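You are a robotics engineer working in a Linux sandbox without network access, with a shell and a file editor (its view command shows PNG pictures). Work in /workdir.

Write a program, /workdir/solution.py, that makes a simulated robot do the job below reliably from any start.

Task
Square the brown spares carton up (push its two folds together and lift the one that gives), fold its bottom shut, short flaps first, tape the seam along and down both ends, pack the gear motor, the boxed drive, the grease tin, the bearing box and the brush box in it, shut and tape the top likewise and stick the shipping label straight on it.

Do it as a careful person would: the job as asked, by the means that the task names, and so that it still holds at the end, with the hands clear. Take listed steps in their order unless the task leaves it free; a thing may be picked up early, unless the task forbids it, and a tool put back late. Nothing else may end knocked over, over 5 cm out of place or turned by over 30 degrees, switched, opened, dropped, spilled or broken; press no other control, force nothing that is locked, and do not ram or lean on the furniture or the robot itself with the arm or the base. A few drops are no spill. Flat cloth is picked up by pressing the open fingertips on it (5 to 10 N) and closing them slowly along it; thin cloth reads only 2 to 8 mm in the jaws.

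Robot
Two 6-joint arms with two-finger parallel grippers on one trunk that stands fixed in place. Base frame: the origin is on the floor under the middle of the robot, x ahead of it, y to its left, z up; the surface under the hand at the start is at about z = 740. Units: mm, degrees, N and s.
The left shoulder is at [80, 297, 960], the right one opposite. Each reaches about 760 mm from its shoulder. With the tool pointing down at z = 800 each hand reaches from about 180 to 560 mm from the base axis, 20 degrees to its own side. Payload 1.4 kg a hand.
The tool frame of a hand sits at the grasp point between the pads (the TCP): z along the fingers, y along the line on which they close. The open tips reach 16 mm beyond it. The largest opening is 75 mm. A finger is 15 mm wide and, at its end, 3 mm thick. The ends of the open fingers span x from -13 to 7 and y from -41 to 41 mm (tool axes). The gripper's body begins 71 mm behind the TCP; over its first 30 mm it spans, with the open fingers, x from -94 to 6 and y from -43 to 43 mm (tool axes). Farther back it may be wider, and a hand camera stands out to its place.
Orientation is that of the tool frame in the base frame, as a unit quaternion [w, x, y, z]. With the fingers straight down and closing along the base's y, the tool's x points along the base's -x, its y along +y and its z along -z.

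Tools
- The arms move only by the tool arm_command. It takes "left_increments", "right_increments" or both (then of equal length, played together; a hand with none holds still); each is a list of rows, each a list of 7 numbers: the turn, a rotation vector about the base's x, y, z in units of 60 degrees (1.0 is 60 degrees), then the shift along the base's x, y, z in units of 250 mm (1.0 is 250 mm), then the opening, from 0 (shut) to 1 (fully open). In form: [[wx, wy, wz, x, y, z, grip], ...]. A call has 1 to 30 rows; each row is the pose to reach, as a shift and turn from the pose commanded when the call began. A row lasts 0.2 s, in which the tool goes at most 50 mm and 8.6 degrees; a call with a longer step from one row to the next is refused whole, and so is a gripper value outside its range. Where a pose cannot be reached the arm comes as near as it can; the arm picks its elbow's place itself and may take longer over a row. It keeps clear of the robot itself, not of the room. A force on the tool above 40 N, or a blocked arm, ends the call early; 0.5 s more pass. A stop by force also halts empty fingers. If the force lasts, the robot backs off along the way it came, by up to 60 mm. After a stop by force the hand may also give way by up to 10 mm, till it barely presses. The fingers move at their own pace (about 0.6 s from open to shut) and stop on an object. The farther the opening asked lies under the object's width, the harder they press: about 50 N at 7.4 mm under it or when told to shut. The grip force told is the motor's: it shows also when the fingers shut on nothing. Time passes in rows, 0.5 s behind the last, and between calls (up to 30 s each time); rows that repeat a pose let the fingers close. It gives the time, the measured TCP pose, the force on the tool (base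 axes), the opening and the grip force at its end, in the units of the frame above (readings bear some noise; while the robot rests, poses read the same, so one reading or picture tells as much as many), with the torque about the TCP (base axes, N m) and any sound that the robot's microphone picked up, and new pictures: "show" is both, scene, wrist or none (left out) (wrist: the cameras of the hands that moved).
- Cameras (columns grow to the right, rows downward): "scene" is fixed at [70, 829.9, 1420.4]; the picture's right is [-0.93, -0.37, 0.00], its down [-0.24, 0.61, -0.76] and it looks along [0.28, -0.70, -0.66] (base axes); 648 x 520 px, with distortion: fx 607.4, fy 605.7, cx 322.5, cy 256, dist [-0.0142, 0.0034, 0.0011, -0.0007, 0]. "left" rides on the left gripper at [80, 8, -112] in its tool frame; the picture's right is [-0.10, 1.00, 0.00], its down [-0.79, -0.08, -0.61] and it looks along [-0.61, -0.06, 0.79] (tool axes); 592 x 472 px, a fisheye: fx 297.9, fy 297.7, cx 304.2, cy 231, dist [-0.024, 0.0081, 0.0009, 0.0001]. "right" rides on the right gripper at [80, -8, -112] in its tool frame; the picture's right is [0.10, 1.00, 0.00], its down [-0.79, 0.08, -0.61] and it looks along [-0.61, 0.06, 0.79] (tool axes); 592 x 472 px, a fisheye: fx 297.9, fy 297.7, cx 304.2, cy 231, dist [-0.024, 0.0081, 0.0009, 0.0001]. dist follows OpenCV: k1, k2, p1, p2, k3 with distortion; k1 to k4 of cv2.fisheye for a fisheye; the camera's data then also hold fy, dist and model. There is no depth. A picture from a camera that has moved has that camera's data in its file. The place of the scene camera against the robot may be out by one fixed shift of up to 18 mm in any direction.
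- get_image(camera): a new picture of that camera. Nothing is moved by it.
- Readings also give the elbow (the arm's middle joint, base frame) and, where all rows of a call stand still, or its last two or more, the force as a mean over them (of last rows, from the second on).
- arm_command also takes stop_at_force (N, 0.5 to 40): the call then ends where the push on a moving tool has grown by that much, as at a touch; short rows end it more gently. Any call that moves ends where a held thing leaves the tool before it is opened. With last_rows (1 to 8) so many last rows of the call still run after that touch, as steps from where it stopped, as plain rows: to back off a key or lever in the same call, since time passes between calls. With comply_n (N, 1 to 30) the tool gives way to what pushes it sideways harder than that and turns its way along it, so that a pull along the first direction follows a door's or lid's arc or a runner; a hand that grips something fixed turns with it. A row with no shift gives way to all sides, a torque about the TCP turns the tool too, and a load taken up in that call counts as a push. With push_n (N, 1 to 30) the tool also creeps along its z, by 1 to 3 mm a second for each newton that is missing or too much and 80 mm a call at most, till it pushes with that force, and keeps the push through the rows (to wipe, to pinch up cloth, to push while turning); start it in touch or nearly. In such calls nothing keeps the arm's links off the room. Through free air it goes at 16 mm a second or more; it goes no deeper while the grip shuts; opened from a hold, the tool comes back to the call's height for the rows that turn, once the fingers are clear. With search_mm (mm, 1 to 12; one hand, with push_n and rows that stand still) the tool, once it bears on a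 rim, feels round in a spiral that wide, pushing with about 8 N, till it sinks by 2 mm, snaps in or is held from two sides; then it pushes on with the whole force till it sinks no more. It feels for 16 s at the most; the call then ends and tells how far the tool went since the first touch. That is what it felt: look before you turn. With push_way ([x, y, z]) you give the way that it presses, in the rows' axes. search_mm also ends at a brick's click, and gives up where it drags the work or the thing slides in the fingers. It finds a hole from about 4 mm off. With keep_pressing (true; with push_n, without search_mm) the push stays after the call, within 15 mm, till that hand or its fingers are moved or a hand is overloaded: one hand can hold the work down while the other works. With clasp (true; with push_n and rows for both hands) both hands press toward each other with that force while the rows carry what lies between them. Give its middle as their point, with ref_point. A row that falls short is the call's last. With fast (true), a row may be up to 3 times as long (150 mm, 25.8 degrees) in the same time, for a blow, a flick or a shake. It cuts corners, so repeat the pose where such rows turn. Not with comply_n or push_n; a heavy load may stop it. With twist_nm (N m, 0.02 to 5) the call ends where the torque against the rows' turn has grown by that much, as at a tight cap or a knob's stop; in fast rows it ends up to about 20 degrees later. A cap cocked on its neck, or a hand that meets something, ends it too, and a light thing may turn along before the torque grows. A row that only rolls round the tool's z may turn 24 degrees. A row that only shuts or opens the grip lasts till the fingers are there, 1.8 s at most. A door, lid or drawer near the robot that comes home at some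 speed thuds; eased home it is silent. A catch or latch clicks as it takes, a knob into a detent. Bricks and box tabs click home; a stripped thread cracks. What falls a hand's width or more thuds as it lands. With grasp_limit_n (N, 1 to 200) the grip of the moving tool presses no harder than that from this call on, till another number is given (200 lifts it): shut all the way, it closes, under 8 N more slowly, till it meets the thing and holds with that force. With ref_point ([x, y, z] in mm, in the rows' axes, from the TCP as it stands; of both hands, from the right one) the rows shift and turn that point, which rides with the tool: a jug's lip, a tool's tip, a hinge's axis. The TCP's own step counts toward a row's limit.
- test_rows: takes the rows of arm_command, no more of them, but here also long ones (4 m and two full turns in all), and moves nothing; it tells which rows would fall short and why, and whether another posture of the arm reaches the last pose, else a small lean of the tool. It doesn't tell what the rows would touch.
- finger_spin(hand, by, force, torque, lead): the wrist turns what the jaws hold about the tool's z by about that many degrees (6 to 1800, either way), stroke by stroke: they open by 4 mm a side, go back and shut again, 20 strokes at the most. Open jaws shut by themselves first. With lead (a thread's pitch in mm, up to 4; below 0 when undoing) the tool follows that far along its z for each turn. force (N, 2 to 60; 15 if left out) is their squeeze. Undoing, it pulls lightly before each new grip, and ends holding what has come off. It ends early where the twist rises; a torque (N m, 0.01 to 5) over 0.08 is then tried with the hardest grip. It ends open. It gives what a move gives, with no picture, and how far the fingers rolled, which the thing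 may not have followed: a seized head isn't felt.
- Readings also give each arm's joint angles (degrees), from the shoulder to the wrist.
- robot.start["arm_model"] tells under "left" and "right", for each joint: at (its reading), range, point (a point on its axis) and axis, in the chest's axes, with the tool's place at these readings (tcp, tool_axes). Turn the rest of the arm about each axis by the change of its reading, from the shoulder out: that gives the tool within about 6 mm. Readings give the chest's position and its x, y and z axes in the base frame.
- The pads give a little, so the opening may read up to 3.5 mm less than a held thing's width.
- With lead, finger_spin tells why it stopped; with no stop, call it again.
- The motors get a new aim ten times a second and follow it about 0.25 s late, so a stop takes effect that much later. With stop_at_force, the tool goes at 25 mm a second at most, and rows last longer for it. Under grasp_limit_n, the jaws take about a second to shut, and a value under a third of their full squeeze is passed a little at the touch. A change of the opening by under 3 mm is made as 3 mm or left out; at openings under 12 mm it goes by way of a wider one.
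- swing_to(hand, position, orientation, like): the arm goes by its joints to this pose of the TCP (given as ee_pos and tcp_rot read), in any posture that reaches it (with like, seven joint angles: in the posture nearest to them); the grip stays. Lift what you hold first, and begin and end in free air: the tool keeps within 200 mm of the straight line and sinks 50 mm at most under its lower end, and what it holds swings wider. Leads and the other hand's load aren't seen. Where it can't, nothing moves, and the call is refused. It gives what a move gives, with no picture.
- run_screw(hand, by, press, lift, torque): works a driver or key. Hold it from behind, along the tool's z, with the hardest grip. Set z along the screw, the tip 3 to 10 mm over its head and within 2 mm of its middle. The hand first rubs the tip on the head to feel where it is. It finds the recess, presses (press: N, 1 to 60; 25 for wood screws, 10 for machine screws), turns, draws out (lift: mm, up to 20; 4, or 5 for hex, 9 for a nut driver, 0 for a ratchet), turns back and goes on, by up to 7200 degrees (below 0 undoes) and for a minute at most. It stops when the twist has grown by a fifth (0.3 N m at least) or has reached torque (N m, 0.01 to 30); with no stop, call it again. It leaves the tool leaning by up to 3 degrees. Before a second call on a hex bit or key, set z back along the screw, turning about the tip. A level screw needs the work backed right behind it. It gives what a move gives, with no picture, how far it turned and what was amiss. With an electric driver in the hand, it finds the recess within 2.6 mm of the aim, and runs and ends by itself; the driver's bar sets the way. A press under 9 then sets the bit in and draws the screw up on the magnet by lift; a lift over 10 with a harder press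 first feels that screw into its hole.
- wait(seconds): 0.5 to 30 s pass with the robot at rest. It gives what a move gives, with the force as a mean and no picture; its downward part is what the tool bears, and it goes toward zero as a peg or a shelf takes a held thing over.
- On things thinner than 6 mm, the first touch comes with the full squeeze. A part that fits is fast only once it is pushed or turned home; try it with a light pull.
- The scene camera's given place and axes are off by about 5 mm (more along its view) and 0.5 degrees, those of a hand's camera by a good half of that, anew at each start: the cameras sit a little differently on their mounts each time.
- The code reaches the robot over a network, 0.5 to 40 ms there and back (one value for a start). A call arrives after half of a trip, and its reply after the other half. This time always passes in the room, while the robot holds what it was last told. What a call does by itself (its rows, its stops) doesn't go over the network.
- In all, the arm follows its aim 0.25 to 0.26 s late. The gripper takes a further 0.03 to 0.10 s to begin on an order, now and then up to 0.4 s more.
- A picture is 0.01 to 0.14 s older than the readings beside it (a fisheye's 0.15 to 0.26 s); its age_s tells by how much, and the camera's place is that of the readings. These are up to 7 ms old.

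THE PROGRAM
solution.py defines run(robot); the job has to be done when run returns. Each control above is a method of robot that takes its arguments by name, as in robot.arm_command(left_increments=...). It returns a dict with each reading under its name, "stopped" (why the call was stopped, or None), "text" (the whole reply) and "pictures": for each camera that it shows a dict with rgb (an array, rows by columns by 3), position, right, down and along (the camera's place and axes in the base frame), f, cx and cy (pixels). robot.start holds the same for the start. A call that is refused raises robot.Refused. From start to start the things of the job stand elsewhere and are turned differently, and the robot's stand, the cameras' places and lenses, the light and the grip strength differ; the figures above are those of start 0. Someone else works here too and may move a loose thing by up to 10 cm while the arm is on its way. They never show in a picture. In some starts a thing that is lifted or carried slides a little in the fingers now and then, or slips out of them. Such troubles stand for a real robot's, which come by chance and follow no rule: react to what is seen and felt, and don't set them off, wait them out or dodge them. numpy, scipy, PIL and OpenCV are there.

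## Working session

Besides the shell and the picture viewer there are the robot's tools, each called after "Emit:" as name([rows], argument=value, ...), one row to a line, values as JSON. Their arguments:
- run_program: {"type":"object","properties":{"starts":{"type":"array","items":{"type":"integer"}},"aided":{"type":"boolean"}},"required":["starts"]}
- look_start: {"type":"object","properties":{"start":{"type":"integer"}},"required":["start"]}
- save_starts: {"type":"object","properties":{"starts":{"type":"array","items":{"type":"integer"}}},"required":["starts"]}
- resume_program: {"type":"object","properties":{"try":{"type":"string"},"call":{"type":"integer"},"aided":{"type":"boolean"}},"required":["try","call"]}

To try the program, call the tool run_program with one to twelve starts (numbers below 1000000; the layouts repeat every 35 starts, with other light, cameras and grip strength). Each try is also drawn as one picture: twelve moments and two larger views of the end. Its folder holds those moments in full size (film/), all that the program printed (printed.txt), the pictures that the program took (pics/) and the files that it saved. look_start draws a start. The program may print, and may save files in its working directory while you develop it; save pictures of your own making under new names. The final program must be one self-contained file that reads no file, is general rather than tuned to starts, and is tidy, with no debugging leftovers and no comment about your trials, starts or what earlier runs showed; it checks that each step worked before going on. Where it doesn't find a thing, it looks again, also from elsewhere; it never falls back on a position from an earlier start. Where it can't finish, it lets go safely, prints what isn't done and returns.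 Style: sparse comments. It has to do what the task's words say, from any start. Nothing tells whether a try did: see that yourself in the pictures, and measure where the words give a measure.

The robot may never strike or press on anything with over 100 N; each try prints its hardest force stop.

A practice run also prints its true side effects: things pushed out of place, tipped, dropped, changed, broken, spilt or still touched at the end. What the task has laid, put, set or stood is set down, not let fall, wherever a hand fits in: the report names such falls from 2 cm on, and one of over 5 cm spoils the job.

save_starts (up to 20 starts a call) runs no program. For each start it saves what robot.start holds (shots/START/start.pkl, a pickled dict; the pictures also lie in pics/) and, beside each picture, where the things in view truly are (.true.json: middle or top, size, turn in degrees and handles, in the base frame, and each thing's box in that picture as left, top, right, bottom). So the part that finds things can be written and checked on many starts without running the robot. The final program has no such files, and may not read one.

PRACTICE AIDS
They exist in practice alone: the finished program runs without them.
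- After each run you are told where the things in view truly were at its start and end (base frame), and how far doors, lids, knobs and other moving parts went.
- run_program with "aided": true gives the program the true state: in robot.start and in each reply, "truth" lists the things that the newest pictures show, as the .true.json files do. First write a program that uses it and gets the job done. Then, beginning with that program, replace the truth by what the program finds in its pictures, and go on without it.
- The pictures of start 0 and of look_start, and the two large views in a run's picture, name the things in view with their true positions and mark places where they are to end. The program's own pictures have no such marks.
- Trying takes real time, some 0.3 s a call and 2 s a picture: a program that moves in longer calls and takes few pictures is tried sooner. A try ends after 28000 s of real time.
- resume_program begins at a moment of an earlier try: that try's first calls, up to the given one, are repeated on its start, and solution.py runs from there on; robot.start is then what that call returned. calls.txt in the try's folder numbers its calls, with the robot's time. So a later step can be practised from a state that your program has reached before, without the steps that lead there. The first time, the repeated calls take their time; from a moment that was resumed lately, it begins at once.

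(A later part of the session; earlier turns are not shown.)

```bash
cd /workdir/dev; cat kin.py shape.py lib0.py plan.py
```

```text
import numpy as np
from scipy.spatial.transform import Rotation as Rot

X, Y, Z = np.eye(3)
SIDE = {'left': 1, 'right': -1}
LIMITS = np.array([[-148, 173], [-88, 118], [2, 175], [-88, 88], [2, 178], [-118, 118]], float)


def vec(*a):
    return np.array(a, float)


def unit(v):
    v = np.asarray(v, float)
    return v / max(np.linalg.norm(v), 1e-9)


def rot(axis, deg):
    return Rot.from_rotvec(unit(axis) * np.radians(deg)).as_matrix()


def rotvec(R):
    return Rot.from_matrix(R).as_rotvec()


def frame(z, x):
    """Tool axes with the fingers along z and the camera's side toward x."""
    z = unit(z)
    x = unit(np.asarray(x, float) - np.dot(x, z) * z)
    return np.column_stack([x, np.cross(z, x), z])


def joints_for(hand, p, R):
    """Joint angles (elbow up) for a tool pose, or None where it is out of reach."""
    s = SIDE[hand]
    w = p - 166.3 * R[:, 2] - 44 * R[:, 0] - vec(60, 300 * s, 960)
    az = np.arctan2(w[1], w[0])
    e, n = vec(np.cos(az), np.sin(az), 0), vec(-np.sin(az), np.cos(az), 0)
    z = R[:, 2]
    out = np.arcsin(np.clip(z @ n, -1, 1))
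    pitch = np.arctan2(z @ e, z[2])
    if pitch < -np.pi / 4:
        pitch += 2 * np.pi
    r, h = w @ e - 20 - 74 * np.sin(pitch), w[2] - 74 * np.cos(pitch)
    c = (r * r + h * h - 264 ** 2 - 252.25 ** 2) / (2 * 264 * 252.25)
    if abs(c) > 1:
        return None
    bend = np.arccos(c)
    q2 = np.arctan2(r, h) - np.arctan2(252.25 * np.sin(bend), 264 + 252.25 * np.cos(bend))
    q3 = bend + np.radians(13.76)
    x0 = np.cos(pitch) * e - np.sin(pitch) * Z
    roll = np.arctan2(R[:, 0] @ np.cross(z, x0), R[:, 0] @ x0)
    return np.degrees([-s * az, q2, q3, pitch - q2 - q3, np.pi / 2 + s * out, -s * roll])


def margin(hand, p, R):
    """Degrees left to the nearest joint stop or to the stretched elbow."""
    q = joints_for(hand, p, R)
    if q is None:
        return -99.0
    return min((q - LIMITS[:, 0]).min(), (LIMITS[:, 1] - q).min(), (q[2] - 24) / 2)


def chain(hand, q):
    """Tool pose, and the six joints' points and axes, at the joint angles q."""
    s = SIDE[hand]
    a = np.radians(q)
    e, n = vec(np.cos(a[0]), -s * np.sin(a[0]), 0), vec(s * np.sin(a[0]), np.cos(a[0]), 0)
    way = lambda t: np.sin(t) * e + np.cos(t) * Z
    pitch = a[1] + a[2] + a[3]
    shoulder = vec(60, 300 * s, 960) + 20 * e
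    elbow = shoulder + 264 * way(a[1])
    wrist = elbow + 252.25 * way(a[1] + a[2] - np.radians(13.76))
    w = wrist + 74 * way(pitch)
    x0 = way(pitch + np.pi / 2)
    z = rot(x0, -s * (q[4] - 90)) @ way(pitch)
    R = frame(z, rot(z, -s * q[5]) @ x0)
    points = np.array([shoulder - 20 * e, shoulder, elbow, wrist, w, w])
    return w + R @ vec(44, 0, 166.3), R, points, np.array([-s * Z, n, n, n, -s * x0, -s * z])

STIFFNESS = np.array([80, 80, 80, 10, 10, 10.0])


def pressing(hand, p, R, *loads):
    """The pose to command so that the soft arm rests at (p, R) while it exerts the loads (force, point)."""
    q = joints_for(hand, p, R)
    if q is None:
        return p, R
    _, _, points, axes = chain(hand, q)
    torque = sum(np.einsum('ij,ij->i', axes, np.cross(at - points, f)) for f, at in loads) / 1000
    return chain(hand, q + np.degrees(torque / STIFFNESS))[:2]


def block(lo, hi, step=14):
    axes = [np.linspace(a, b, max(2, int(np.ceil((b - a) / step)) + 1)) for a, b in zip(lo, hi)]
    P = np.stack(np.meshgrid(*axes), -1).reshape(-1, 3)
    return P[((P == np.array(lo)) | (P == np.array(hi))).any(1)]


def drum(a, b, r, step=16):
    a, b = vec(*a), vec(*b)
    F = frame(b - a, X if abs(unit(b - a)[0]) < .9 else Y)
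    t = np.linspace(0, 2 * np.pi, 12, endpoint=False)
    ring = r * (np.outer(np.cos(t), F[:, 0]) + np.outer(np.sin(t), F[:, 1]))
    return np.vstack([ring + a + f * (b - a) for f in np.linspace(0, 1, int(np.linalg.norm(b - a) / step) + 2)])


BODY = np.vstack([block((-94, -43, -86), (6, 43, -65)), drum((-44, 0, -85), (-44, 0, -195), 29),
                  block((-92, -15, -105), (-72, 15, -85)), block((74, -24, -142), (108, 24, -106)),
                  block((-20, -10, -135), (76, 10, -110))])


def finger_points(opening):
    out = []
    for z in np.linspace(16, -60, 12):
        back, thick = np.interp(z, [-48, -30, 16], [-90, -50, -7]), np.interp(z, [-55, 16], [25, 3])
        out += [(x, s * (opening / 2 + t), z) for x in np.linspace(back, 7, 4) for t in (0, thick) for s in (-1, 1)]
    return np.array(out)


def arm_points(hand, p, R, opening, fingers=True):
    """Points on the skin of the gripper, the wrist and the forearm."""
    P = [(np.vstack([finger_points(opening), BODY]) if fingers else BODY) @ R.T + p]
    q = joints_for(hand, p, R)
    if q is not None:
        _, _, at, axes = chain(hand, q)
        up = axes[4] * -SIDE[hand]
        P += [drum(at[4] + 30 * up, at[4] - 85 * up, 30), drum(at[3] - 35 * axes[3], at[3] + 35 * axes[3], 32), drum(at[2], at[3], 34, 30)]
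    return np.vstack(P)


def box_gap(P, centre, axes, half):
    d = np.abs((P - centre) @ axes) - half
    return np.linalg.norm(np.maximum(d, 0), axis=1) + np.minimum(d.max(1), 0)

import pickle, time, json
import cv2

HANDS = ('left', 'right')


class Bot:
    def __init__(self, robot):
        self.r = robot
        self.last = robot.start
        self.cmd = {h: self.pose(h) for h in HANDS}
        self.grip = {h: min(1.0, self.last[h + '_opening'] / 75) for h in HANDS}
        self.st = dict(robot.start)
        self.n = 0
        self.log = []
        self.cmds = []
        for h, (p, q, g) in globals().get('RESUME', {}).items():
            self.cmd[h], self.grip[h] = (vec(*p), Rot.from_rotvec(q).as_matrix()), g

    def pose(self, h):
        d = getattr(self, 'st', self.last)
        q = d[h + '_tcp_rot']
        return np.array(d[h + '_ee_pos'], float), Rot.from_quat([*q[1:], q[0]]).as_matrix()

    def force(self, h):
        return np.array(self.st[h + '_contact_force'])

    def take(self, rep):
        self.last = rep
        self.st.update(rep)
        self.n += 1
        for ln in rep.get('text', '').split('\n'):
            if (ln.split(':')[0] not in rep or ' hand ' in ln.split(':')[0] or 'sound' in ln) and 'joints allow' not in ln and ln.strip() and ln != 'taken':
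                print('   >>', self.n, ln[:40], ln[40:][-90:])
        return rep

    def move(self, left=None, right=None, speed=150, turn=35, show='none', hold=0, **kw):
        """left/right: lists of (p, R, grip), equally long."""
        paths = {h: w for h, w in (('left', left), ('right', right)) if w}
        cur = {h: (*self.cmd[h], self.grip[h]) for h in paths}
        rows = {h: [] for h in paths}
        for i in range(max(len(w) for w in paths.values())):
            nxt = {}
            for h, w in paths.items():
                t = w[min(i, len(w) - 1)]
                nxt[h] = tuple(c if v is None else v for c, v in zip(cur[h], tuple(t) + (None,) * (3 - len(t))))
            n = max(max(np.linalg.norm(nxt[h][0] - cur[h][0]) / (speed * .2), np.degrees(np.linalg.norm(rotvec(nxt[h][1] @ cur[h][1].T))) / (turn * .2)) for h in paths)
            n = max(1, int(np.ceil(n - 1e-6)))
            for h in paths:
                w = rotvec(nxt[h][1] @ cur[h][1].T)
                for k in range(1, n + 1):
                    f = k / n
                    rows[h].append((cur[h][0] + f * (nxt[h][0] - cur[h][0]), Rot.from_rotvec(f * w).as_matrix() @ cur[h][1], nxt[h][2]))
            cur = nxt
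        for h in rows:
            rows[h] += [rows[h][-1]] * hold
        N = len(next(iter(rows.values())))
        for h in rows:
            m = [margin(h, p, R) for p, R, g in rows[h]]
            if min(m) < 1:
                k = int(np.argmin(m))
                print('!! REACH', h, k, N, np.round(rows[h][k][0]), joints_for(h, *rows[h][k][:2]))
        i = 0
        while i < N:
            j = min(N, i + (24 if N - i > 24 else 30))
            args = {}
            for h in rows:
                p0, R0 = self.cmd[h]
                args[h + '_increments'] = [[*(rotvec(R @ R0.T) / np.radians(60)), *((p - p0) / 250), float(g)] for p, R, g in rows[h][i:j]]
                args[h + '_increments'] = [[float(v) for v in r] for r in args[h + '_increments']]
            if j == N and show != 'none':
                args['show'] = show
            rep = self.take(self.r.arm_command(**args, **kw))
            for h in rows:
                self.cmd[h] = rows[h][j - 1][:2]
                self.grip[h] = rows[h][j - 1][2]
            short = [h for h in rows if any(k.startswith(h + ' hand out of reach') for k in rep)]
            if rep['stopped'] or short:
                print('STOPPED', rep['stopped'], short)
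                for h in (rows if rep['stopped'] else short):
                    self.cmd[h] = self.pose(h)
            self.cmds.append((self.st['time_s'], {h: (self.cmd[h][0].tolist(), rotvec(self.cmd[h][1]).tolist(), self.grip[h]) for h in HANDS}))
            if rep['stopped'] or short:
                rep['stopped'] = rep['stopped'] or 'short'
                return rep
            i = j
        return rep

    def tell(self, tag='', hands=HANDS):
        for h in hands:
            p, R = self.pose(h)
            print('[%d] %s t=%.1f %s p=%s dp=%s dr=%s F=%s T=%s open=%.1f ff=%.0f q=%s' % (self.n, tag, self.st['time_s'], h[0], np.round(p, 1), np.round(p - self.cmd[h][0], 1),
                  np.round(np.degrees(rotvec(R @ self.cmd[h][1].T)), 1), self.force(h), self.st[h + '_ft_torque'], self.st[h + '_opening'], self.st[h + '_finger_force'],
                  [round(v) for k, v in enumerate(self.st[h + '_joint angles']) if k != 2]))

    def snap(self, cam, tag=''):
        rep = self.take(self.r.get_image(camera=cam))
        self.log.append((self.n, tag, cam, dict(self.st)))
        return rep['pictures'][cam]

    def truth(self):
        t = self.st.get('truth')
        if isinstance(t, dict):
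            t = t.get('things', t)
        return {x['name'].replace('brown spares ', ''): x for x in t}

    def save(self):
        pickle.dump([(n, t, c, {k: v for k, v in s.items() if k != 'pictures'}) for n, t, c, s in self.log], open('log.pkl', 'wb')); pickle.dump(self.cmds, open('cmds.pkl', 'wb'))


def down(az, tilt=0):
    """Fingers down, leaning so that the tips point tilt degrees toward azimuth az; camera on the far side from az."""
    e = vec(np.cos(np.radians(az)), np.sin(np.radians(az)), 0)
    t = np.radians(tilt)
    return frame(np.sin(t) * e - np.cos(t) * Z, -np.cos(t) * e - np.sin(t) * Z)


def cam_at(hand, c, target, up):
    """Tool pose which puts the hand camera at c, looking at target."""
    s = SIDE[hand]
    A = np.array([[-0.10 * s, 1, 0], [-0.79, -0.08 * s, -0.61], [-0.61, -0.06 * s, 0.79]]).T
    A = Rot.from_matrix(A).as_matrix()
    z = unit(np.asarray(target, float) - c)
    d = unit(np.asarray(up, float) - np.dot(up, z) * z)
    R = np.column_stack([np.cross(d, z), d, z]) @ A.T
    return c - R @ vec(80, 8 * s, -112), R


def look(b, hand, c, target, up, g=1):
    p, R = cam_at(hand, np.asarray(c, float), target, up)
    print('look', hand, np.round(p), joints_for(hand, p, R) if joints_for(hand, p, R) is None else np.round(joints_for(hand, p, R)))
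    return (p, R, g)


def carton(b, tag='', cam='scene'):
    if cam:
        b.snap(cam, tag)
    t = b.truth()
    c = t.get('carton')
    s = '' if c is None else 'c=%s yaw=%s tilt=%s' % (c['centre'], c['yaw'], c['tilt'])
    print('   CARTON', tag, s, ' '.join('%s=%d' % (''.join(w[0] for w in k.split()[1:]), v['now']) for k, v in sorted(t.items()) if 'now' in v))
    return t


def tip(p, R, g=0):
    return (np.asarray(p, float) - 16 * R[:, 2], R, g)

def tipnow(b, h):
    p, R = b.pose(h)
    return p + 16 * R[:, 2]


def touch(b, h, R, xy, z0, z1, f=4, g=0):
    b.move(**{h: [tip(vec(*xy, z0), R, g)]}, speed=60)
    b.move(**{h: [tip(vec(*xy, z1), R, g)]}, speed=10, stop_at_force=f)
    b.tell('touch', [h])
    return tipnow(b, h)[2]



def ptip(h, p, R, f, g=0):
    P, Q = pressing(h, np.asarray(p, float) - 16 * R[:, 2], R, (np.asarray(f, float), np.asarray(p, float)))
    return (P, Q, g)


def true_boxes(things):
    out = {}
    for t in things:
        if 'size' in t and len(t['size']) == 3 and 'carton' not in t['name']:
            out[t['name']] = (vec(*t['centre']), rot(Z, t['yaw']), np.maximum(vec(*t['size']) / 2, 1))
    return out


def gaps(hand, p, R, g, boxes):
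    P = arm_points(hand, p, R, 75 * g)
    o = {k: round(float(box_gap(P, *v).min())) for k, v in boxes.items()}
    o['table'] = round(float(arm_points(hand, p, R, 75 * g, False)[:, 2].min() - 740))
    return {k: v for k, v in o.items() if v < 40}


def side(az, tilt, roll):
    R = down(az, tilt)
    return rot(R[:, 2], roll) @ R


ROLLER = vec(141, -50, 0)
def gunR(lead, lam):
    t = np.radians(lam)
    x = -np.cos(t) * Z - np.sin(t) * lead; y = np.sin(t) * Z - np.cos(t) * lead
    return np.column_stack([x, y, np.cross(x, y)])
def hdir(a):
    return vec(np.cos(np.radians(a)), np.sin(np.radians(a)), 0)


def link_box(a, b, r):
    return (a + b) / 2, frame(b - a, X if abs(unit(b - a)[0]) < .9 else Y), vec(r, r, np.linalg.norm(b - a) / 2 + r / 2)


def arm_boxes(hand, p, R, opening):
    out = [(p + R @ vec(*c), R, vec(*h)) for c, h in (((-10, 0, -6), (17, opening / 2 + 12, 22)), ((-44, 0, -56), (51, max(43, opening / 2 + 25), 30)),
                                                     ((-44, 0, -140), (30, 30, 56)), ((46, 0, -124), (62, 24, 18)))]
    q = joints_for(hand, p, R)
    if q is not None:
        _, _, at, axes = chain(hand, q)
        up = axes[4] * -SIDE[hand]
        out += [link_box(at[4] + 15 * up, at[4] - 74 * up, 34), link_box(at[2], at[3], 36), link_box(at[1], at[2], 38)]
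    return out


def least_gap(P, boxes):
    if not boxes:
        return 999.0
    C, A, H = (np.array(v) for v in zip(*boxes))
    d = np.abs((P[None] - C[:, None]) @ A) - H[:, None]
    return float((np.linalg.norm(np.maximum(d, 0), axis=2) + np.minimum(d.max(2), 0)).min())


def route(hand, q0, q1, gap_at, want=22.0):
    """Joint waypoints from q0 to q1 that keep clear of everything, or None."""
    rng = np.random.default_rng(0)
    g0, g1 = gap_at(q0), gap_at(q1)
    weight = vec(7, 7, 6, 4, 3, 2)
    far = lambda a, b: np.linalg.norm((a - b) * weight, axis=-1)

    def free(a, b):
        n, s = far(a, b), 0.0
        while True:
            q = a + (b - a) * min(1, s / max(n, 1e-6))
            need = min(want, g0 - 2 + .1 * far(q, q0), g1 - 2 + .1 * far(q, q1))
            g = gap_at(q)
            if g < need:
                return False
            if s >= n:
                return True
            s += max(8, (g - need) * .7)

    if free(q0, q1):
        return [q0, q1]
    lo = np.maximum(np.minimum(q0, q1) - vec(30, 45, 40, 45, 35, 30), LIMITS[:, 0] + vec(5, 5, 28, 5, 10, 5))
    hi = np.minimum(np.maximum(q0, q1) + vec(30, 15, 30, 45, 35, 30), LIMITS[:, 1] - vec(5, 5, 8, 5, 10, 5))
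    trees = [[(q0, None)], [(q1, None)]]
    for k in range(1500):
        a, b = trees[k % 2], trees[1 - k % 2]
        aim = rng.uniform(lo, hi)
        i = int(np.argmin(far(np.array([n[0] for n in a]), aim)))
        q = a[i][0] + (aim - a[i][0]) * min(1, rng.uniform(40, 220) / far(aim, a[i][0]))
        if not free(a[i][0], q):
            continue
        a.append((q, i))
        j = int(np.argmin(far(np.array([n[0] for n in b]), q)))
        if free(q, b[j][0]):
            halves = []
            for tree, n in ((a, len(a) - 1), (b, j)):
                halves.append([])
                while n is not None:
                    halves[-1].append(tree[n][0])
                    n = tree[n][1]
            way = halves[k % 2][::-1] + halves[1 - k % 2]
            way = [p + (r - p) * f for p, r in zip(way, way[1:]) for f in (0, .33, .67)] + [q1]
            for _ in range(40):
                i, j = sorted(rng.integers(0, len(way), 2))
                if j > i + 1 and free(way[i], way[j]):
                    way = way[:i + 1] + way[j:]
            return way
    return None


POSTS = [(vec(60, 300 * s, 850), np.eye(3), vec(50, 50, 115)) for s in (1, -1)] + [(vec(-60, 0, 1100), np.eye(3), vec(60, 50, 400))]


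def travel(b, hand, p, R, g, boxes, load=None, speed=200, want=22.0):
    other = 'right' if hand == 'left' else 'left'
    boxes = list(boxes) + POSTS + arm_boxes(other, *b.pose(other), b.st[other + '_opening']) + [(vec(400, 0, 640), np.eye(3), vec(900, 1200, 100))]
    op = 75 * max(g, b.grip[hand])
    def gap_at(q):
        P, Q = chain(hand, q)[:2]
        pts = arm_points(hand, P, Q, op)
        return least_gap(pts if load is None else np.vstack([pts, load @ Q.T + P]), boxes)
    q0, q1 = joints_for(hand, *b.cmd[hand]), joints_for(hand, p, R)
    t0 = time.time(); way = route(hand, q0, q1, gap_at, want)
    if way is None or min(gap_at(q0), gap_at(q1)) < 5 or time.time() - t0 > 3:
        print('!! route', hand, way and len(way), round(gap_at(q0)), round(gap_at(q1)), round(time.time() - t0, 1))
    pts = []
    for a, c in zip(way, way[1:]):
        (p0, R0), (p1, R1) = chain(hand, a)[:2], chain(hand, c)[:2]
        n = int(max(np.abs(a - c).max() / 7.5, np.linalg.norm(p1 - p0) / (speed * .18), np.degrees(np.linalg.norm(rotvec(R1 @ R0.T))) / 7.5)) + 1
        pts += [(*chain(hand, a + (c - a) * k / n)[:2], g) for k in range(1, n + 1)]
    return b.move(**{hand: pts}, speed=speed * 1.2, turn=42)
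```

```bash
cd /workdir/dev; cat sq.py cart.py trk.py gunlib.py e17.py e18.py e19.py e20.py e21.py
```

```text
def slerp(A, B, f):
    return Rot.from_rotvec(f * rotvec(B @ A.T)).as_matrix() @ A
def both(b, w, **kw):
    return b.move(left=[a for a, _ in w], right=[a for _, a in w], **kw)
def open_up(b, off=-22):
    RL = side(-50, 30, -90); RR = rot(X, 14) @ down(0, 20)
    b.move(left=[tip(vec(350,215,870), RL)], right=[tip(vec(350,-212,870), RR)])
    c = b.truth()['carton']
    for hR in (6, 4, 2):
        c = b.truth().get('carton', c)
        ey, ex = -hdir(c['yaw']), hdir(c['yaw'] + 90)
        A = vec(*c['centre']) + 115*ey + off*ex; C = A - 390*ey; A[2] = C[2] = 740
        b.move(left=[tip(A + 7*ey + 12*Z, RL)], right=[tip(C - 12*ey + 12*Z, RR)])
        b.move(left=[ptip('left', A + 7*ey - 2*Z, RL, (0,0,-6))], right=[ptip('right', C - 12*ey + Z, RR, (0,0,-3))], speed=30)
        A, zr = tipnow(b,'left'), tipnow(b,'right')[2]
        C[2] = zr + hR
        b.move(right=[ptip('right', C - 10*ey, RR, (0,0,0)), ptip('right', C, RR, (0,0,0)), ptip('right', C + 3*ey, RR, 4*ey)], speed=40)
        C = tipnow(b,'right')
        def at(th, f, dl=7, sh=0, dn=0, R=RR, A=A, C=C, ey=ey):
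            t, t0 = np.radians([th, 2])
            c = C + 160 * (ey * (np.cos(t0) - np.cos(t)) + Z * (np.sin(t) - np.sin(t0)))
            u = unit(A - c)
            return ptip('left', A - sh*ey + (10*Z if dl == 0 else 0), RL, -f*u*[1,1,0] - dl*Z), ptip('right', c - sh*ey, R, f*u - dn*Z)
        both(b, [at(*s) for s in [(2,4),(3,8),(4.5,12),(4.5,17),(4.5,23),(9,22),(14,20),(22,14),(35,8)]], speed=50)
        d = np.linalg.norm(tipnow(b,'left') - tipnow(b,'right')) - np.linalg.norm(A - C)
        print('h', C[2] - zr, 'd', d)
        if d < -12:
            return at, RL, RR, A
        both(b, [at(14, 8), at(2, 4), at(2, 0, 3), (tip(A + 12*Z + 5*ey, RL), tip(C - 8*ey + 5*Z, RR))], speed=60)
        b.snap('scene')
PARTS = {'left wall': ((-116.7,0,0), None), 'right wall': ((116.7,0,0), None), 'back wall': ((0,0,81.7), None), 'carton': ((0,0,-81.7), None)}
for e, s in (('bottom', -1), ('top', 1)):
    PARTS.update({'left %s flap' % e: ((-116.7,46.7*s,0), (0,0,-s)), 'right %s flap' % e: ((116.7,46.7*s,0), (0,0,s)),
                  'front %s flap' % e: ((0,50.5*s,-81.7), (s,0,0)), 'back %s flap' % e: ((0,50.5*s,81.7), (-s,0,0))})
def cpose(t):
    """True centre and axes (left to right, bottom to top, front to back) of the squared carton."""
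    M, W = [], []
    for k, v in t.items():
        k = k.replace('carton ', '')
        if k in PARTS:
            p, a = PARTS[k]
            if a is None:
                M.append(p); W.append(v['centre'])
            else:
                for s in (-50, 50):
                    M.append(vec(*p) + s * vec(*a)); W.append(vec(*v['pivot']) + s * vec(*v['axis']))
    M, W = np.array(M, float), np.array(W, float)
    R = Rot.align_vectors(W - W.mean(0), M - M.mean(0))[0].as_matrix()
    return W.mean(0) - R @ M.mean(0), R
def claspR(h, e1, d, a=35, roll=-55):
    s = SIDE[h]; z = np.sin(np.radians(a))*d + np.cos(np.radians(a))*e1*s
    return rot(z, roll*s) @ frame(z, np.cross(d, e1))
def roll_over(b, c, e1, h0, h1, dest, e2=None, F=7, g=0):
    """c: the middle; e1: level axis toward the right; h0, h1: height of the middle before and after"""
    e2 = e1 if e2 is None else e2
    def at(f, z, push, out=0, back=0):
        e = unit(e1 + (e2 - e1) * f); d = rot(-e, 30 + 90*f) @ np.cross(Z, e)
        m = c + (dest - c) * f; m[2] = z
        return tuple(ptip(h, m - SIDE[h]*(118.5 + out)*e, claspR(h, e, d), SIDE[h]*push*e, g) for h in HANDS)
    z0 = c[2]
    both(b, [at(0, z0 + 90, 0, 40), at(0, z0, 0, 20)])
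    both(b, [at(0, z0, 0, 3), at(0, z0, F)], speed=40, hold=1); b.tell('clasp'); carton(b)
    both(b, [at(0, z0 + 20, F), at(.3, 895, F), at(.6, 905, F), at(1, 740 + h1 + 20, F)], speed=80, turn=25); carton(b)
    print(np.round(cpose(b.truth())[1], 2))
    both(b, [at(1, 740 + h1 - 1, F)], speed=40); b.tell('down')
    both(b, [at(1, 740 + h1 - 1, 0, 3), at(1, 740 + h1, 0, 50)], speed=60); carton(b)
    return cpose(b.truth())
def state(b, tag=''):
    b.snap('scene', tag); t = b.truth(); c, A = cpose(t); w = [v['now'] for k, v in t.items() if k.endswith('t wall')][:1]
    L, R = tipnow(b,'left'), tipnow(b,'right')
    fl = ' '.join('%s=%d' % (''.join(w[0] for w in k.split()[1:3]), v['now']) for k, v in sorted(t.items()) if 'flap' in k and abs(v['now']) > 1)
    print(tag, w, fl, 'c', np.round(c), 'e1', np.round(A[:,0],2), 'e2', np.round(A[:,1],2), 'L', np.round((L-c)@A), 'R', np.round((R-c)@A), np.round(b.force('left')), np.round(b.force('right')))
    return c, A
def tipped(pivot, yaw, phi, lift=0):
    """Middle and axes of the tube tipped by phi about its far edge."""
    e1 = hdir(yaw); A = rot(-e1, phi) @ np.column_stack([e1, np.cross(Z, e1), Z])
    return pivot + lift*Z - A @ vec(0, 131, -83.5), A
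def flap_pinch(c, A, skew, roll, bend=0, depth=18, off=0):
    z = A @ rot(-X, bend) @ vec(-np.sin(np.radians(skew)), np.cos(np.radians(skew)), 0)
    y = A @ rot(-X, bend) @ Z * roll
    return c + A @ vec(off, -131, 81.7) + depth * (A @ rot(-X, bend) @ Y), np.column_stack([np.cross(y, z), y, z])
def stand_up(b, c, A, dest, yaw1, W=1.5):
    yaw0 = np.degrees(np.arctan2(A[1,0], A[0,0]))
    p0 = c + 131*hdir(yaw0 + 90); p1 = dest - 83.5*hdir(yaw1 + 90); p0[2] = p1[2] = 740
    def at(phi, f, lift, bend, g, depth=18, dz=0):
        p, R = flap_pinch(*tipped(p0 + (p1-p0)*f, yaw0 + (yaw1-yaw0)*f, phi, lift), 30, -1, bend, depth)
        return p + dz*Z, R, g
    p, R, _ = at(0, 0, 0, 32, 1)
    b.move(right=[(p - 50*R[:,2] + 60*Z, R, .8), (p - 50*R[:,2], R, .8)]); b.move(right=[(p, R, .8)], speed=60); state(b, 'fork')
    b.move(right=[at(0,0,0,32,.5), at(15,0,0,17,.35), at(31,0,0,0,.2)], speed=80); state(b, '31')
    b.move(right=[at(31,0,0,0,0)], hold=3); state(b, 'pinch'); print(b.st['right_opening'])
    b.move(right=[at(31,0,25,0,0), at(50,.5,25,0,0)], speed=80); state(b, '50')
    b.move(right=[at(70,1,25,0,0)], speed=80); state(b, '70')
    b.move(right=[at(70,1,0,0,0), at(80,1,0,0,0), at(90,1,0,0,0)], speed=50); state(b, '90')
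    b.move(right=[at(90,1,0,0,.5)], hold=2); p, R = b.cmd['right']
    b.move(right=[(p - 50*R[:,2], R)]); return state(b, 'free')
def flap_axes(c, u, H, name):
    """Hinge middle, inward direction and half length of an upper flap: 'u+', 'u-' are short, 'v+', 'v-' long."""
    v = np.cross(Z, u); s = 1 if name[1] == '+' else -1
    if name[0] == 'u':
        return vec(c[0], c[1], H - 3.8) + s*116.7*u, -s*u, 78
    return vec(c[0], c[1], H) + s*81.7*v, -s*v, 113
def on_flap(c, u, H, name, ang, d, along=0, off=2):
    p, n, _ = flap_axes(c, u, H, name); a = np.radians(ang)
    t = np.sin(a)*n + np.cos(a)*Z; out = -np.cos(a)*n + np.sin(a)*Z
    return p + d*t + off*out + along*(np.cross(Z, u) if name[0] == 'u' else u), out
def panels(c, u, H, ang):
    out = []
    for k in ('u+', 'u-', 'v+', 'v-'):
        p, n, L = flap_axes(c, u, H, k); w = np.cross(Z, n)
        out.append(((p + vec(p[0], p[1], 740))/2, np.column_stack([n, w, Z]), vec(1.8, L + 4, (p[2] - 740)/2)))
        m, o = on_flap(c, u, H, k, ang.get(k, 0), 40, 0, 0)
        out.append((m, np.column_stack([o, w, np.cross(o, w)]), vec(1.8, L, 40)))
    return out
def settle(b, want, n=1, gain=.8, cap=15):
    """want: hand -> tip place. Shifts the commands by what is still missing."""
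    for _ in range(n):
        w = {}
        for h, t in want.items():
            e = t - tipnow(b, h); e *= min(gain, cap / max(np.linalg.norm(e), 1e-6))
            w[h] = [(b.cmd[h][0] + e, b.cmd[h][1])]
        b.move(**w, speed=60)
def sag(b, h, cap=22):
    """Joint lag of the soft arm, limited to what a force of cap would cause."""
    q = joints_for(h, *b.pose(h)); d = joints_for(h, *b.cmd[h]) - q
    p, R, points, axes = chain(h, q)
    f = np.linalg.lstsq(np.cross(axes, p + 16*R[:,2] - points) / 1000 / STIFFNESS[:, None], np.radians(d), rcond=None)[0]
    return d * min(1, cap / max(np.linalg.norm(f), 1e-6)), f
def biased(h, w, d):
    return (*chain(h, joints_for(h, *w[:2]) + d)[:2], *w[2:])
def track(b, h, ways, tol=6, speed=70, cap=22, say=False):
    for w in ways:
        for k in range(3):
            rep = b.move(**{h: [biased(h, w, sag(b, h, cap)[0])]}, speed=speed)
            e = tipnow(b, h) - w[0] - 16*w[1][:,2]
            if say: print('   trk', np.round(e), np.round(sag(b, h)[1]), np.round(b.force(h)))
            if rep['stopped']: return False
            if np.linalg.norm(e) < tol: break
    return True
GUN = np.vstack([block((-150,-30,-15),(-30,-4,15),25), block((-30,-45,-29),(80,62,29),25), block((80,-62,-29),(154,0,29),20)])
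gp = vec(-55, -17, -9)
GR = {'R': down(0, 20)}
def gun(c, G, f=(0,0,0), w=3.8, g=0):
    p, R = c + G @ (gp - ROLLER), G @ GR['R']
    return (*pressing('right', p, R, (vec(*f), c), (w * Z, c + G @ (vec(20,-10,0) - ROLLER))), g)
def roller(b):
    p, R = b.pose('right'); G = R @ GR['R'].T
    return np.round(p - G @ (gp - ROLLER), 1)
G0 = rot(Z, 10); c0 = vec(409,-296,769) + G0 @ ROLLER
def takegun(b, c0, G0, boxes):
    p, R, _ = gun(c0, G0, w=0)
    travel(b, 'right', p + 90*Z, R, .7, boxes); b.move(right=[(p, R, .7)], speed=80, hold=1)
    b.move(right=[(p, R, 0)], hold=4)
    b.move(right=[gun(c0 + 5*Z, G0), gun(c0 + 70*Z, G0)], speed=80)
def putgun(b, c, G):
    b.move(right=[gun(c + 70*Z, G), gun(c + 10*Z, G)], speed=100); b.move(right=[gun(c, G), gun(c, G, w=0)], speed=30)
    b.move(right=[gun(c, G, w=0, g=.7)], hold=2); b.move(right=[gun(c + 90*Z, G, w=0, g=.7)])
def tapes(b):
    for k, v in b.truth().items():
        if 'tape' in k: print('   ', k, {a: x for a, x in v.items() if a in ('centre', 'yaw', 'tilt') or 'gun' not in k})
def run(robot):
    b = Bot(robot); H = 921.5
    b.cmd['left'] = (b.pose('left')[0] - vec(23.5,-17.1,43.5), Rot.from_rotvec(np.radians([5.8,8.2,-1.3])).as_matrix() @ b.pose('left')[1])
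    b.cmd['right'] = (b.pose('right')[0] - vec(36.6,5.5,50.4), Rot.from_rotvec(np.radians([-4.4,9.6,2.1])).as_matrix() @ b.pose('right')[1])
    def now(tag='now'):
        c, A = state(b, tag); return c, -unit(A[:,0]*[1,1,0])
    c, u = now(); v = np.cross(Z, u); S = {'u+':88,'u-':88}; az = np.degrees(np.arctan2(u[1], u[0]))
    R = side(70, 45, -45); at = lambda a, off=3, d=60: tip(on_flap(c, u, H, 'v-', a, d, 55, off)[0], R)
    b.move(right=[tip(tipnow(b, 'right') - 15*v + 10*Z, R), at(20, 15), at(25)], speed=70)
    track(b, 'right', [at(a) for a in (35, 50, 65, 80, 90)]); c, u = now()
    RH = frame(np.sin(.5)*u - np.cos(.5)*Z, -u); T = vec(c[0], c[1], H + 2) - 80*u
    b.take(robot.wait(seconds=10))
    b.move(left=[tip(tipnow(b, 'left') + 20*Z, b.pose('left')[1]), tip(T + 75*Z + 60*v, b.pose('left')[1], 0)], right=[tip(tipnow(b, 'right') + 20*Z, R), tip(tipnow(b, 'right') + 70*Z - 40*v, R)], speed=80)
    travel(b, 'right', vec(330,-330,960), down(0,20), .8, panels(c,u,H,{**S,'v+':50,'v-':50})); c, u = now('free')
    T = vec(c[0], c[1], H + 2) - 80*u
    travel(b, 'left', *tip(T + 65*Z, RH, .9), panels(c,u,H,{**S,'v+':50,'v-':50})); b.tell()
    track(b, 'left', [tip(T + z*Z, RH, .9) for z in (40, 20, 0)], say=True); now()
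    track(b, 'left', [tip(T, RH, .9)], tol=2, say=True); now('held'); b.tell()
    b.save()
def run(robot):
    b = Bot(robot); H = 925
    c, A = state(b); u = -unit(A[:,0]*[1,1,0]); v = np.cross(Z, u); c[2] = 0
    box = [(c + 830*Z, np.column_stack([u, v, Z]), vec(119, 84, 95))]
    takegun(b, c0, G0, box); G1 = rot(Z, -45); c1 = vec(285,-215,760) + G1 @ (ROLLER - gp)
    putgun(b, c1, G1); state(b, 'parked'); tapes(b)
    GR['R'] = down(180, 0); takegun(b, c1, G1, box); state(b, 'taken'); tapes(b); print(roller(b), np.round(c1), b.st['right_opening'])
    load = (GUN - gp) @ GR['R']
    at = lambda s, z, lam, f=(0,0,0): gun(c + s*u + (H + z)*Z, gunR(-u, lam), f)
    travel(b, 'right', *at(100, 35, 22), box, load); b.move(right=[at(143, 15, 20), at(143, -20, 15)], speed=80)
    b.move(right=[at(143, -45, 11)], speed=80)
    def see(tag):
        state(b, tag); r = roller(b) - c; print('    roller', np.round([r @ u, r @ v, r[2] - H])); tapes(b)
    see('before')
    b.move(right=[at(131, -45, 11, -4*u)], speed=30, hold=4); see('wall')
    b.move(right=[at(131, 0, 14, -4*u)], speed=40); see('up')
    b.move(right=[at(127, 9, 15, -3*u - 3*Z), at(118, 12.5, 15, -6*Z), at(60, 12.5, 12, -6*Z)], speed=40); see('top')
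    b.snap('left'); b.snap('right'); b.save()
def run(robot):
    b = Bot(robot); H = 925; GR['R'] = down(180, 0)
    c, A = state(b); u = -unit(A[:,0]*[1,1,0]); v = np.cross(Z, u); c[2] = 0
    at = lambda s, z, lam, f=(0,0,0): gun(c + s*u + (H + z)*Z, gunR(-u, lam), f)
    def see(tag):
        state(b, tag); r = roller(b) - c; print('    roller', np.round([r @ u, r @ v, r[2] - H])); tapes(b)
    b.move(right=[at(131, 28, 18, -4*u)], speed=40); see('over')
    b.move(right=[at(105, 25, 18), at(100, 12.5, 18, -6*Z)], speed=40); see('on')
    b.move(right=[at(50, 12.5, 10, -6*Z)], speed=40); see('top')
    b.snap('left'); b.save()
def run(robot):
    b = Bot(robot); H = 925; GR['R'] = down(180, 0)
    c, A = state(b); u = -unit(A[:,0]*[1,1,0]); v = np.cross(Z, u); c[2] = 0
    at = lambda s, z, lam, f=(0,0,0): gun(c + s*u + (H + z)*Z, gunR(-u, lam), f)
    def see(tag):
        state(b, tag); r = roller(b) - c; print('    roller', np.round([r @ u, r @ v, r[2] - H])); tapes(b)
    b.move(right=[at(20, 12.5, 10, -6*Z)], speed=40); see('top')
    b.move(right=[at(20, 50, 0)], speed=40); see('lift'); b.tell()
    b.snap('left'); b.save()
def run(robot):
    b = Bot(robot); H = 925; GR['R'] = down(180, 0)
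    c, A = state(b); u = -unit(A[:,0]*[1,1,0]); v = np.cross(Z, u); c[2] = 0
    at = lambda s, z, lam, f=(0,0,0): gun(c + s*u + (H + z)*Z, gunR(-u, lam), f)
    def see(tag):
        state(b, tag); r = roller(b) - c; print('    roller', np.round([r @ u, r @ v, r[2] - H])); tapes(b)
    T = tipnow(b, 'left'); R = b.pose('left')[1]; RS = side(-60, 45, 0)
    b.move(left=[tip(T + 15*Z, R, .9)], speed=40); see('off')
    b.move(left=[tip(T + 30*Z + 150*v, R, 0), tip(c + 40*u + 150*v + (H + 40)*Z, RS, 0)], speed=120)
    b.move(right=[at(-40, 12.5, 35, -6*Z), at(-90, 12.5, 50, -6*Z)], speed=40); see('near')
    P = c + 20*u + 50*v + H*Z
    b.move(left=[tip(P + 20*Z, RS), tip(P, RS), ptip('left', P, RS, -13*Z)], speed=70); see('pinned')
    b.move(right=[at(-112, 15, 52, -4*Z), at(-130, 10, 52, -2*Z), at(-130, -5, 52, 2*u)], speed=30); see('corner')
    b.move(right=[at(-126, -20, 52, 4*u), at(-126, -48, 52, 4*u)], speed=30); see('down')
    for lam in (38, 28, 18):
        b.move(right=[at(-126, -48, lam, 4*u)], speed=30, turn=15); see('cut%d' % lam)
    b.move(right=[at(-165, -48, 30), at(-175, 0, 40)], speed=50); see('away')
    b.snap('left'); b.snap('right'); b.save()
```

Emit:
resume_program(try="045_start5", call=185, aided=true)

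```text
start 5: the program ran to its end; ended at 411 s after 23 calls; force stops 0; side effects: so carton front bottom is still touched; so gun is still touched; picture: runs/046_start5/film.png
truly, at the start (base frame, mm): brown spares carton middle [385.0, 80.0, 742.0], turned -90.0 degrees; gear motor middle [311.0, -405.0, 760.0], turned -94.0 degrees; brown spares carton inside top [340.0, 80.0, 823.0], turned -90.0 degrees; boxed drive middle [587.0, 87.0, 756.0], turned -173.0 degrees; grease tin middle [374.0, -472.0, 760.0], turned 178.0 degrees; bearing box middle [252.0, 440.0, 754.0], turned -60.0 degrees; brush box middle [502.0, 400.0, 751.0], turned -91.0 degrees; shipping label middle [505.0, 295.0, 815.0], turned -90.0 degrees; label feeder middle [531.0, 295.0, 777.0], turned -90.0 degrees; brown spares carton left wall middle [385.0, 115.0, 748.0], turned to 2.0 degrees (shut 90.0, open 0.0); red tape gun middle [409.0, -296.0, 769.0], turned 10.0 degrees; brown spares carton left bottom flap middle [298.0, 115.0, 748.0], turned to 0.0 degrees (shut 90.0, open 0.0); brown spares carton left top flap middle [472.0, 115.0, 748.0], turned to 0.0 degrees (shut 90.0, open 0.0); brown spares carton front bottom flap middle [294.0, 80.0, 742.0], turned to 0.0 degrees (shut 90.0, open 0.0); brown spares carton front top flap middle [476.0, 80.0, 742.0], turned to 0.0 degrees (shut 90.0, open 0.0); brown spares carton right bottom flap middle [298.0, -115.0, 745.0], turned to -0.0 degrees (shut 90.0, open 0.0)
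truly, at the end (base frame, mm): brown spares carton middle [396.0, 87.0, 871.0], turned -167.0 degrees; gear motor middle [311.0, -405.0, 760.0], turned -94.0 degrees; brown spares carton inside top [414.0, 8.0, 916.0], turned -167.0 degrees; boxed drive middle [587.0, 87.0, 756.0], turned -173.0 degrees; grease tin middle [374.0, -472.0, 760.0], turned 178.0 degrees; bearing box middle [252.0, 440.0, 754.0], turned -60.0 degrees; brush box middle [502.0, 400.0, 751.0], turned -91.0 degrees; shipping label middle [505.0, 295.0, 815.0], turned -90.0 degrees; brown spares carton front bottom flap middle [405.0, 48.0, 922.0], turned to 90.3 degrees (shut 90.0, open 0.0); red tape gun middle [186.0, -45.0, 1048.0], turned 14.0 degrees; brown spares carton left bottom flap middle [488.0, 25.0, 918.0], turned to 90.0 degrees (shut 90.0, open 0.0); brown spares carton back bottom flap middle [423.0, -32.0, 922.0], turned to 90.3 degrees (shut 90.0, open 0.0); brown spares carton right bottom flap middle [340.0, -9.0, 918.0], turned to 90.0 degrees (shut 90.0, open 0.0); brown spares carton left wall middle [528.0, 34.0, 871.0], turned to 89.8 degrees (shut 90.0, open 0.0); brown spares carton front top flap middle [396.0, 87.0, 780.0], turned to 0.3 degrees (shut 90.0, open 0.0); brown spares carton right wall middle [300.0, -19.0, 871.0], turned to 89.8 degrees (shut 90.0, open 0.0)
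truly, parts that move: brown spares carton left wall turns from 90 (shut) to 0 (open) degrees: 2 at the start, 2 to 89.8 on the way, 89.8 at the end; brown spares carton left bottom flap turns from 90 (shut) to 0 (open) degrees: 0 at the start, 0 to 90 on the way, 90 at the end; brown spares carton left top flap turns from 90 (shut) to 0 (open) degrees: 0 at the start, 0 to 0 on the way, 0 at the end; brown spares carton front bottom flap turns from 90 (shut) to 0 (open) degrees: 0 at the start, 0 to 90.3 on the way, 90.3 at the end; brown spares carton front top flap turns from 90 (shut) to 0 (open) degrees: 0 at the start, 0 to 0.4 on the way, 0.3 at the end; brown spares carton right bottom flap turns from 90 (shut) to 0 (open) degrees: -0 at the start, -0 to 90 on the way, 90 at the end; brown spares carton right wall turns from 90 (shut) to 0 (open) degrees: 89.8 at the start, 89.8 to 89.8 on the way, 89.8 at the end; brown spares carton back bottom flap turns from 90 (shut) to 0 (open) degrees: 90.3 at the start, 90.3 to 90.3 on the way, 90.3 at the end
 -55.   1.] R [ -24. -270.  -23.] [ 0. -0. 14.] [2. 1. 3.]
off [89.8] bb=90 fb=90 lb=90 rb=90 c [411.   8. 871.] e1 [-0.98 -0.21  0.  ] e2 [-0. -0. -1.] L [ 80. -72.  -1.] R [ -24. -270.  -23.] [ 0.  1. -0.] [ 2. -1.  4.]
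    roller [32. -1. 17.]
    red tape gun {'centre': [461.0, 12.0, 1084.0], 'yaw': 26.0, 'tilt': 92}
near [89.8] bb=90 fb=90 lb=90 rb=90 c [411.   8. 871.] e1 [-0.98 -0.21  0.  ] e2 [-0.  0. -1.] L [ -39.  -97. -151.] R [ 215. -225.  -23.] [ 0. -0. -0.] [ 1. -1.  4.]
    roller [-82.  -1.  24.]
    red tape gun {'centre': [254.0, -30.0, 1066.0], 'yaw': 15.0, 'tilt': 91}
pinned [89.8] bb=90 fb=90 lb=90 rb=90 c [411.   8. 871.] e1 [-0.98 -0.21  0.  ] e2 [-0.  0. -1.] L [-15. -53. -57.] R [ 216. -225.  -23.] [ 0. -0. 12.] [1. 0. 3.]
    roller [-83.  -1.  24.]
    red tape gun {'centre': [254.0, -30.0, 1066.0], 'yaw': 15.0, 'tilt': 91}
corner [89.8] bb=90 fb=90 lb=90 rb=90 c [411.   7. 871.] e1 [-0.98 -0.21  0.  ] e2 [-0. -0. -1.] L [-15. -53. -58.] R [ 259. -200.  -23.] [-0.  1. 12.] [-1. -0. -4.]
    roller [-122.   -6.    3.]
    red tape gun {'centre': [208.0, -40.0, 1038.0], 'yaw': 14.0, 'tilt': 91}
down [89.8] bb=90 fb=90 lb=90 rb=90 c [413.   8. 871.] e1 [-0.98 -0.22 -0.  ] e2 [ 0.  0. -1.] L [-15. -53. -58.] R [ 259. -163.  -27.] [ 0.  0. 12.] [-3. -1. -3.]
    roller [-119.   -0.  -33.]
    red tape gun {'centre': [209.0, -37.0, 1001.0], 'yaw': 16.0, 'tilt': 91}
cut38 [89.8] bb=90 fb=90 lb=90 rb=90 c [413.   7. 871.] e1 [-0.98 -0.22  0.  ] e2 [-0. -0. -1.] L [-15. -53. -58.] R [ 219. -185.  -25.] [-1.  1. 13.] [-5. -1. -4.]
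    roller [-117.   -2.  -41.]
    red tape gun {'centre': [240.0, -32.0, 1012.0], 'yaw': 16.0, 'tilt': 92}
cut28 [89.8] bb=90 fb=90 lb=90 rb=90 c [413.   8. 871.] e1 [-0.97 -0.22  0.  ] e2 [-0.  0. -1.] L [-15. -53. -57.] R [ 191. -202.  -28.] [ 1. -1. 10.] [-4.  0. -4.]
    roller [-118.    3.  -37.]
    red tape gun {'centre': [261.0, -25.0, 1023.0], 'yaw': 18.0, 'tilt': 92}
cut18 [89.8] bb=90 fb=90 lb=90 rb=90 c [414.   8. 871.] e1 [-0.98 -0.22 -0.  ] e2 [ 0.  0. -1.] L [-15. -53. -57.] R [ 162. -216.  -28.] [ 0. -1. 12.] [-6. -3. -1.]
    roller [-120.    5.  -33.]
    red tape gun {'centre': [282.0, -19.0, 1032.0], 'yaw': 22.0, 'tilt': 92}
away [89.8] bb=90 fb=90 lb=90 rb=90 c [414.   8. 871.] e1 [-0.97 -0.22 -0.  ] e2 [ 0. -0. -1.] L [-15. -53. -58.] R [ 277. -222.  -28.] [ 1.  0. 13.] [ 0.  0. -5.]
    roller [-179.   -1.   -5.]
    red tape gun {'centre': [186.0, -45.0, 1048.0], 'yaw': 14.0, 'tilt': 90}
```

```bash
cd /workdir; head -c 1200 runs/046_start5/printed.txt; ls runs/046_start5/pics; cat dev/mont.py; cd dev; python3 mont.py last 3 0.8 4:13
```

```text
 [89.8] bb=90 fb=90 lb=90 rb=90 c [411.   8. 871.] e1 [-0.98 -0.21  0.  ] e2 [-0. -0. -1.] L [ 79. -55.   1.] R [ -24. -270.  -23.] [ 0. -0. 14.] [2. 1. 3.]
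off [89.8] bb=90 fb=90 lb=90 rb=90 c [411.   8. 871.] e1 [-0.98 -0.21  0.  ] e2 [-0. -0. -1.] L [ 80. -72.  -1.] R [ -24. -270.  -23.] [ 0.  1. -0.] [ 2. -1.  4.]
    roller [32. -1. 17.]
    red tape gun {'centre': [461.0, 12.0, 1084.0], 'yaw': 26.0, 'tilt': 92}
near [89.8] bb=90 fb=90 lb=90 rb=90 c [411.   8. 871.] e1 [-0.98 -0.21  0.  ] e2 [-0.  0. -1.] L [ -39.  -97. -151.] R [ 215. -225.  -23.] [ 0. -0. -0.] [ 1. -1.  4.]
    roller [-82.  -1.  24.]
    red tape gun {'centre': [254.0, -30.0, 1066.0], 'yaw': 15.0, 'tilt': 91}
pinned [89.8] bb=90 fb=90 lb=90 rb=90 c [411.   8. 871.] e1 [-0.98 -0.21  0.  ] e2 [-0.  0. -1.] L [-15. -53. -57.] R [ 216. -225.  -23.] [ 0. -0. 12.] [1. 0. 3.]
    roller [-83.  -1.  24.]
    red tape gun {'centre': [254.0, -30.0, 1066.0], 'yaw': 15.0, 'tilt': 91}
corner [89.8] bb=90 fb=90 lb=90 rb=90 c [411.   7. 871.] e1 [-0.98 -0.21  0.  ] e2 [-0. -0. -1.] L [-15. -53. -58.] R [ 259. -200.  -23.] [-0.  1. 12.] [-1. -0. -4.]
    roller [-122.   -6.    3.]
    red tape gun {'centre': [208.0, -40.0,230_scene.json
230_scene.png
231_scene.json
231_scene.png
233_scene.json
233_scene.png
237_scene.json
237_scene.png
239_scene.json
239_scene.png
241_scene.json
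241_scene.png
243_scene.json
243_scene.png
245_scene.json
245_scene.png
247_scene.json
247_scene.png
249_scene.json
249_scene.png
251_scene.json
251_scene.png
252_left.json
252_left.png
253_right.json
253_right.png
#!/usr/bin/env python3
import sys,cv2,glob,numpy as np,os
# usage: mont.py run cols scale [ids...]
run=sys.argv[1]
if run=='last': run=sorted(glob.glob('/workdir/runs/*'),key=lambda s:(int(os.path.basename(s).split('_')[0]),s))[-1]
elif not os.path.isdir(run): run=sorted(glob.glob('/workdir/runs/%s*'%run))[-1]
cols=int(sys.argv[2]); sc=float(sys.argv[3])
fs=sorted(glob.glob(run+'/pics/*.png'))
if len(sys.argv)>4:
    o=[]
    for a in sys.argv[4:]:
        if ':' in a: 
            i,j=a.split(':'); o+=fs[int(i) if i else None:int(j) if j else None]
        else: o+=[f for f in fs if os.path.basename(f).startswith(a) or os.path.basename(f)[:-4].endswith('_'+a)]
    fs=o
ims=[]
for f in fs:
    im=cv2.imread(f)
    if 'scene' not in os.path.basename(f): im=im[::-1,::-1]
    im=cv2.resize(im,(int(600*sc),int(480*sc)),interpolation=cv2.INTER_CUBIC if sc>1 else cv2.INTER_AREA)
    cv2.putText(im,os.path.basename(f)[:-4],(4,16),0,.55,(0,255,255),1)
    ims.append(im)
while len(ims)%cols: ims.append(ims[0]*0)
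cv2.imwrite('/tmp/m.png',np.vstack([np.hstack(ims[i:i+cols]) for i in range(0,len(ims),cols)]))
print(run,len(fs))
/workdir/runs/046_start5 9
```

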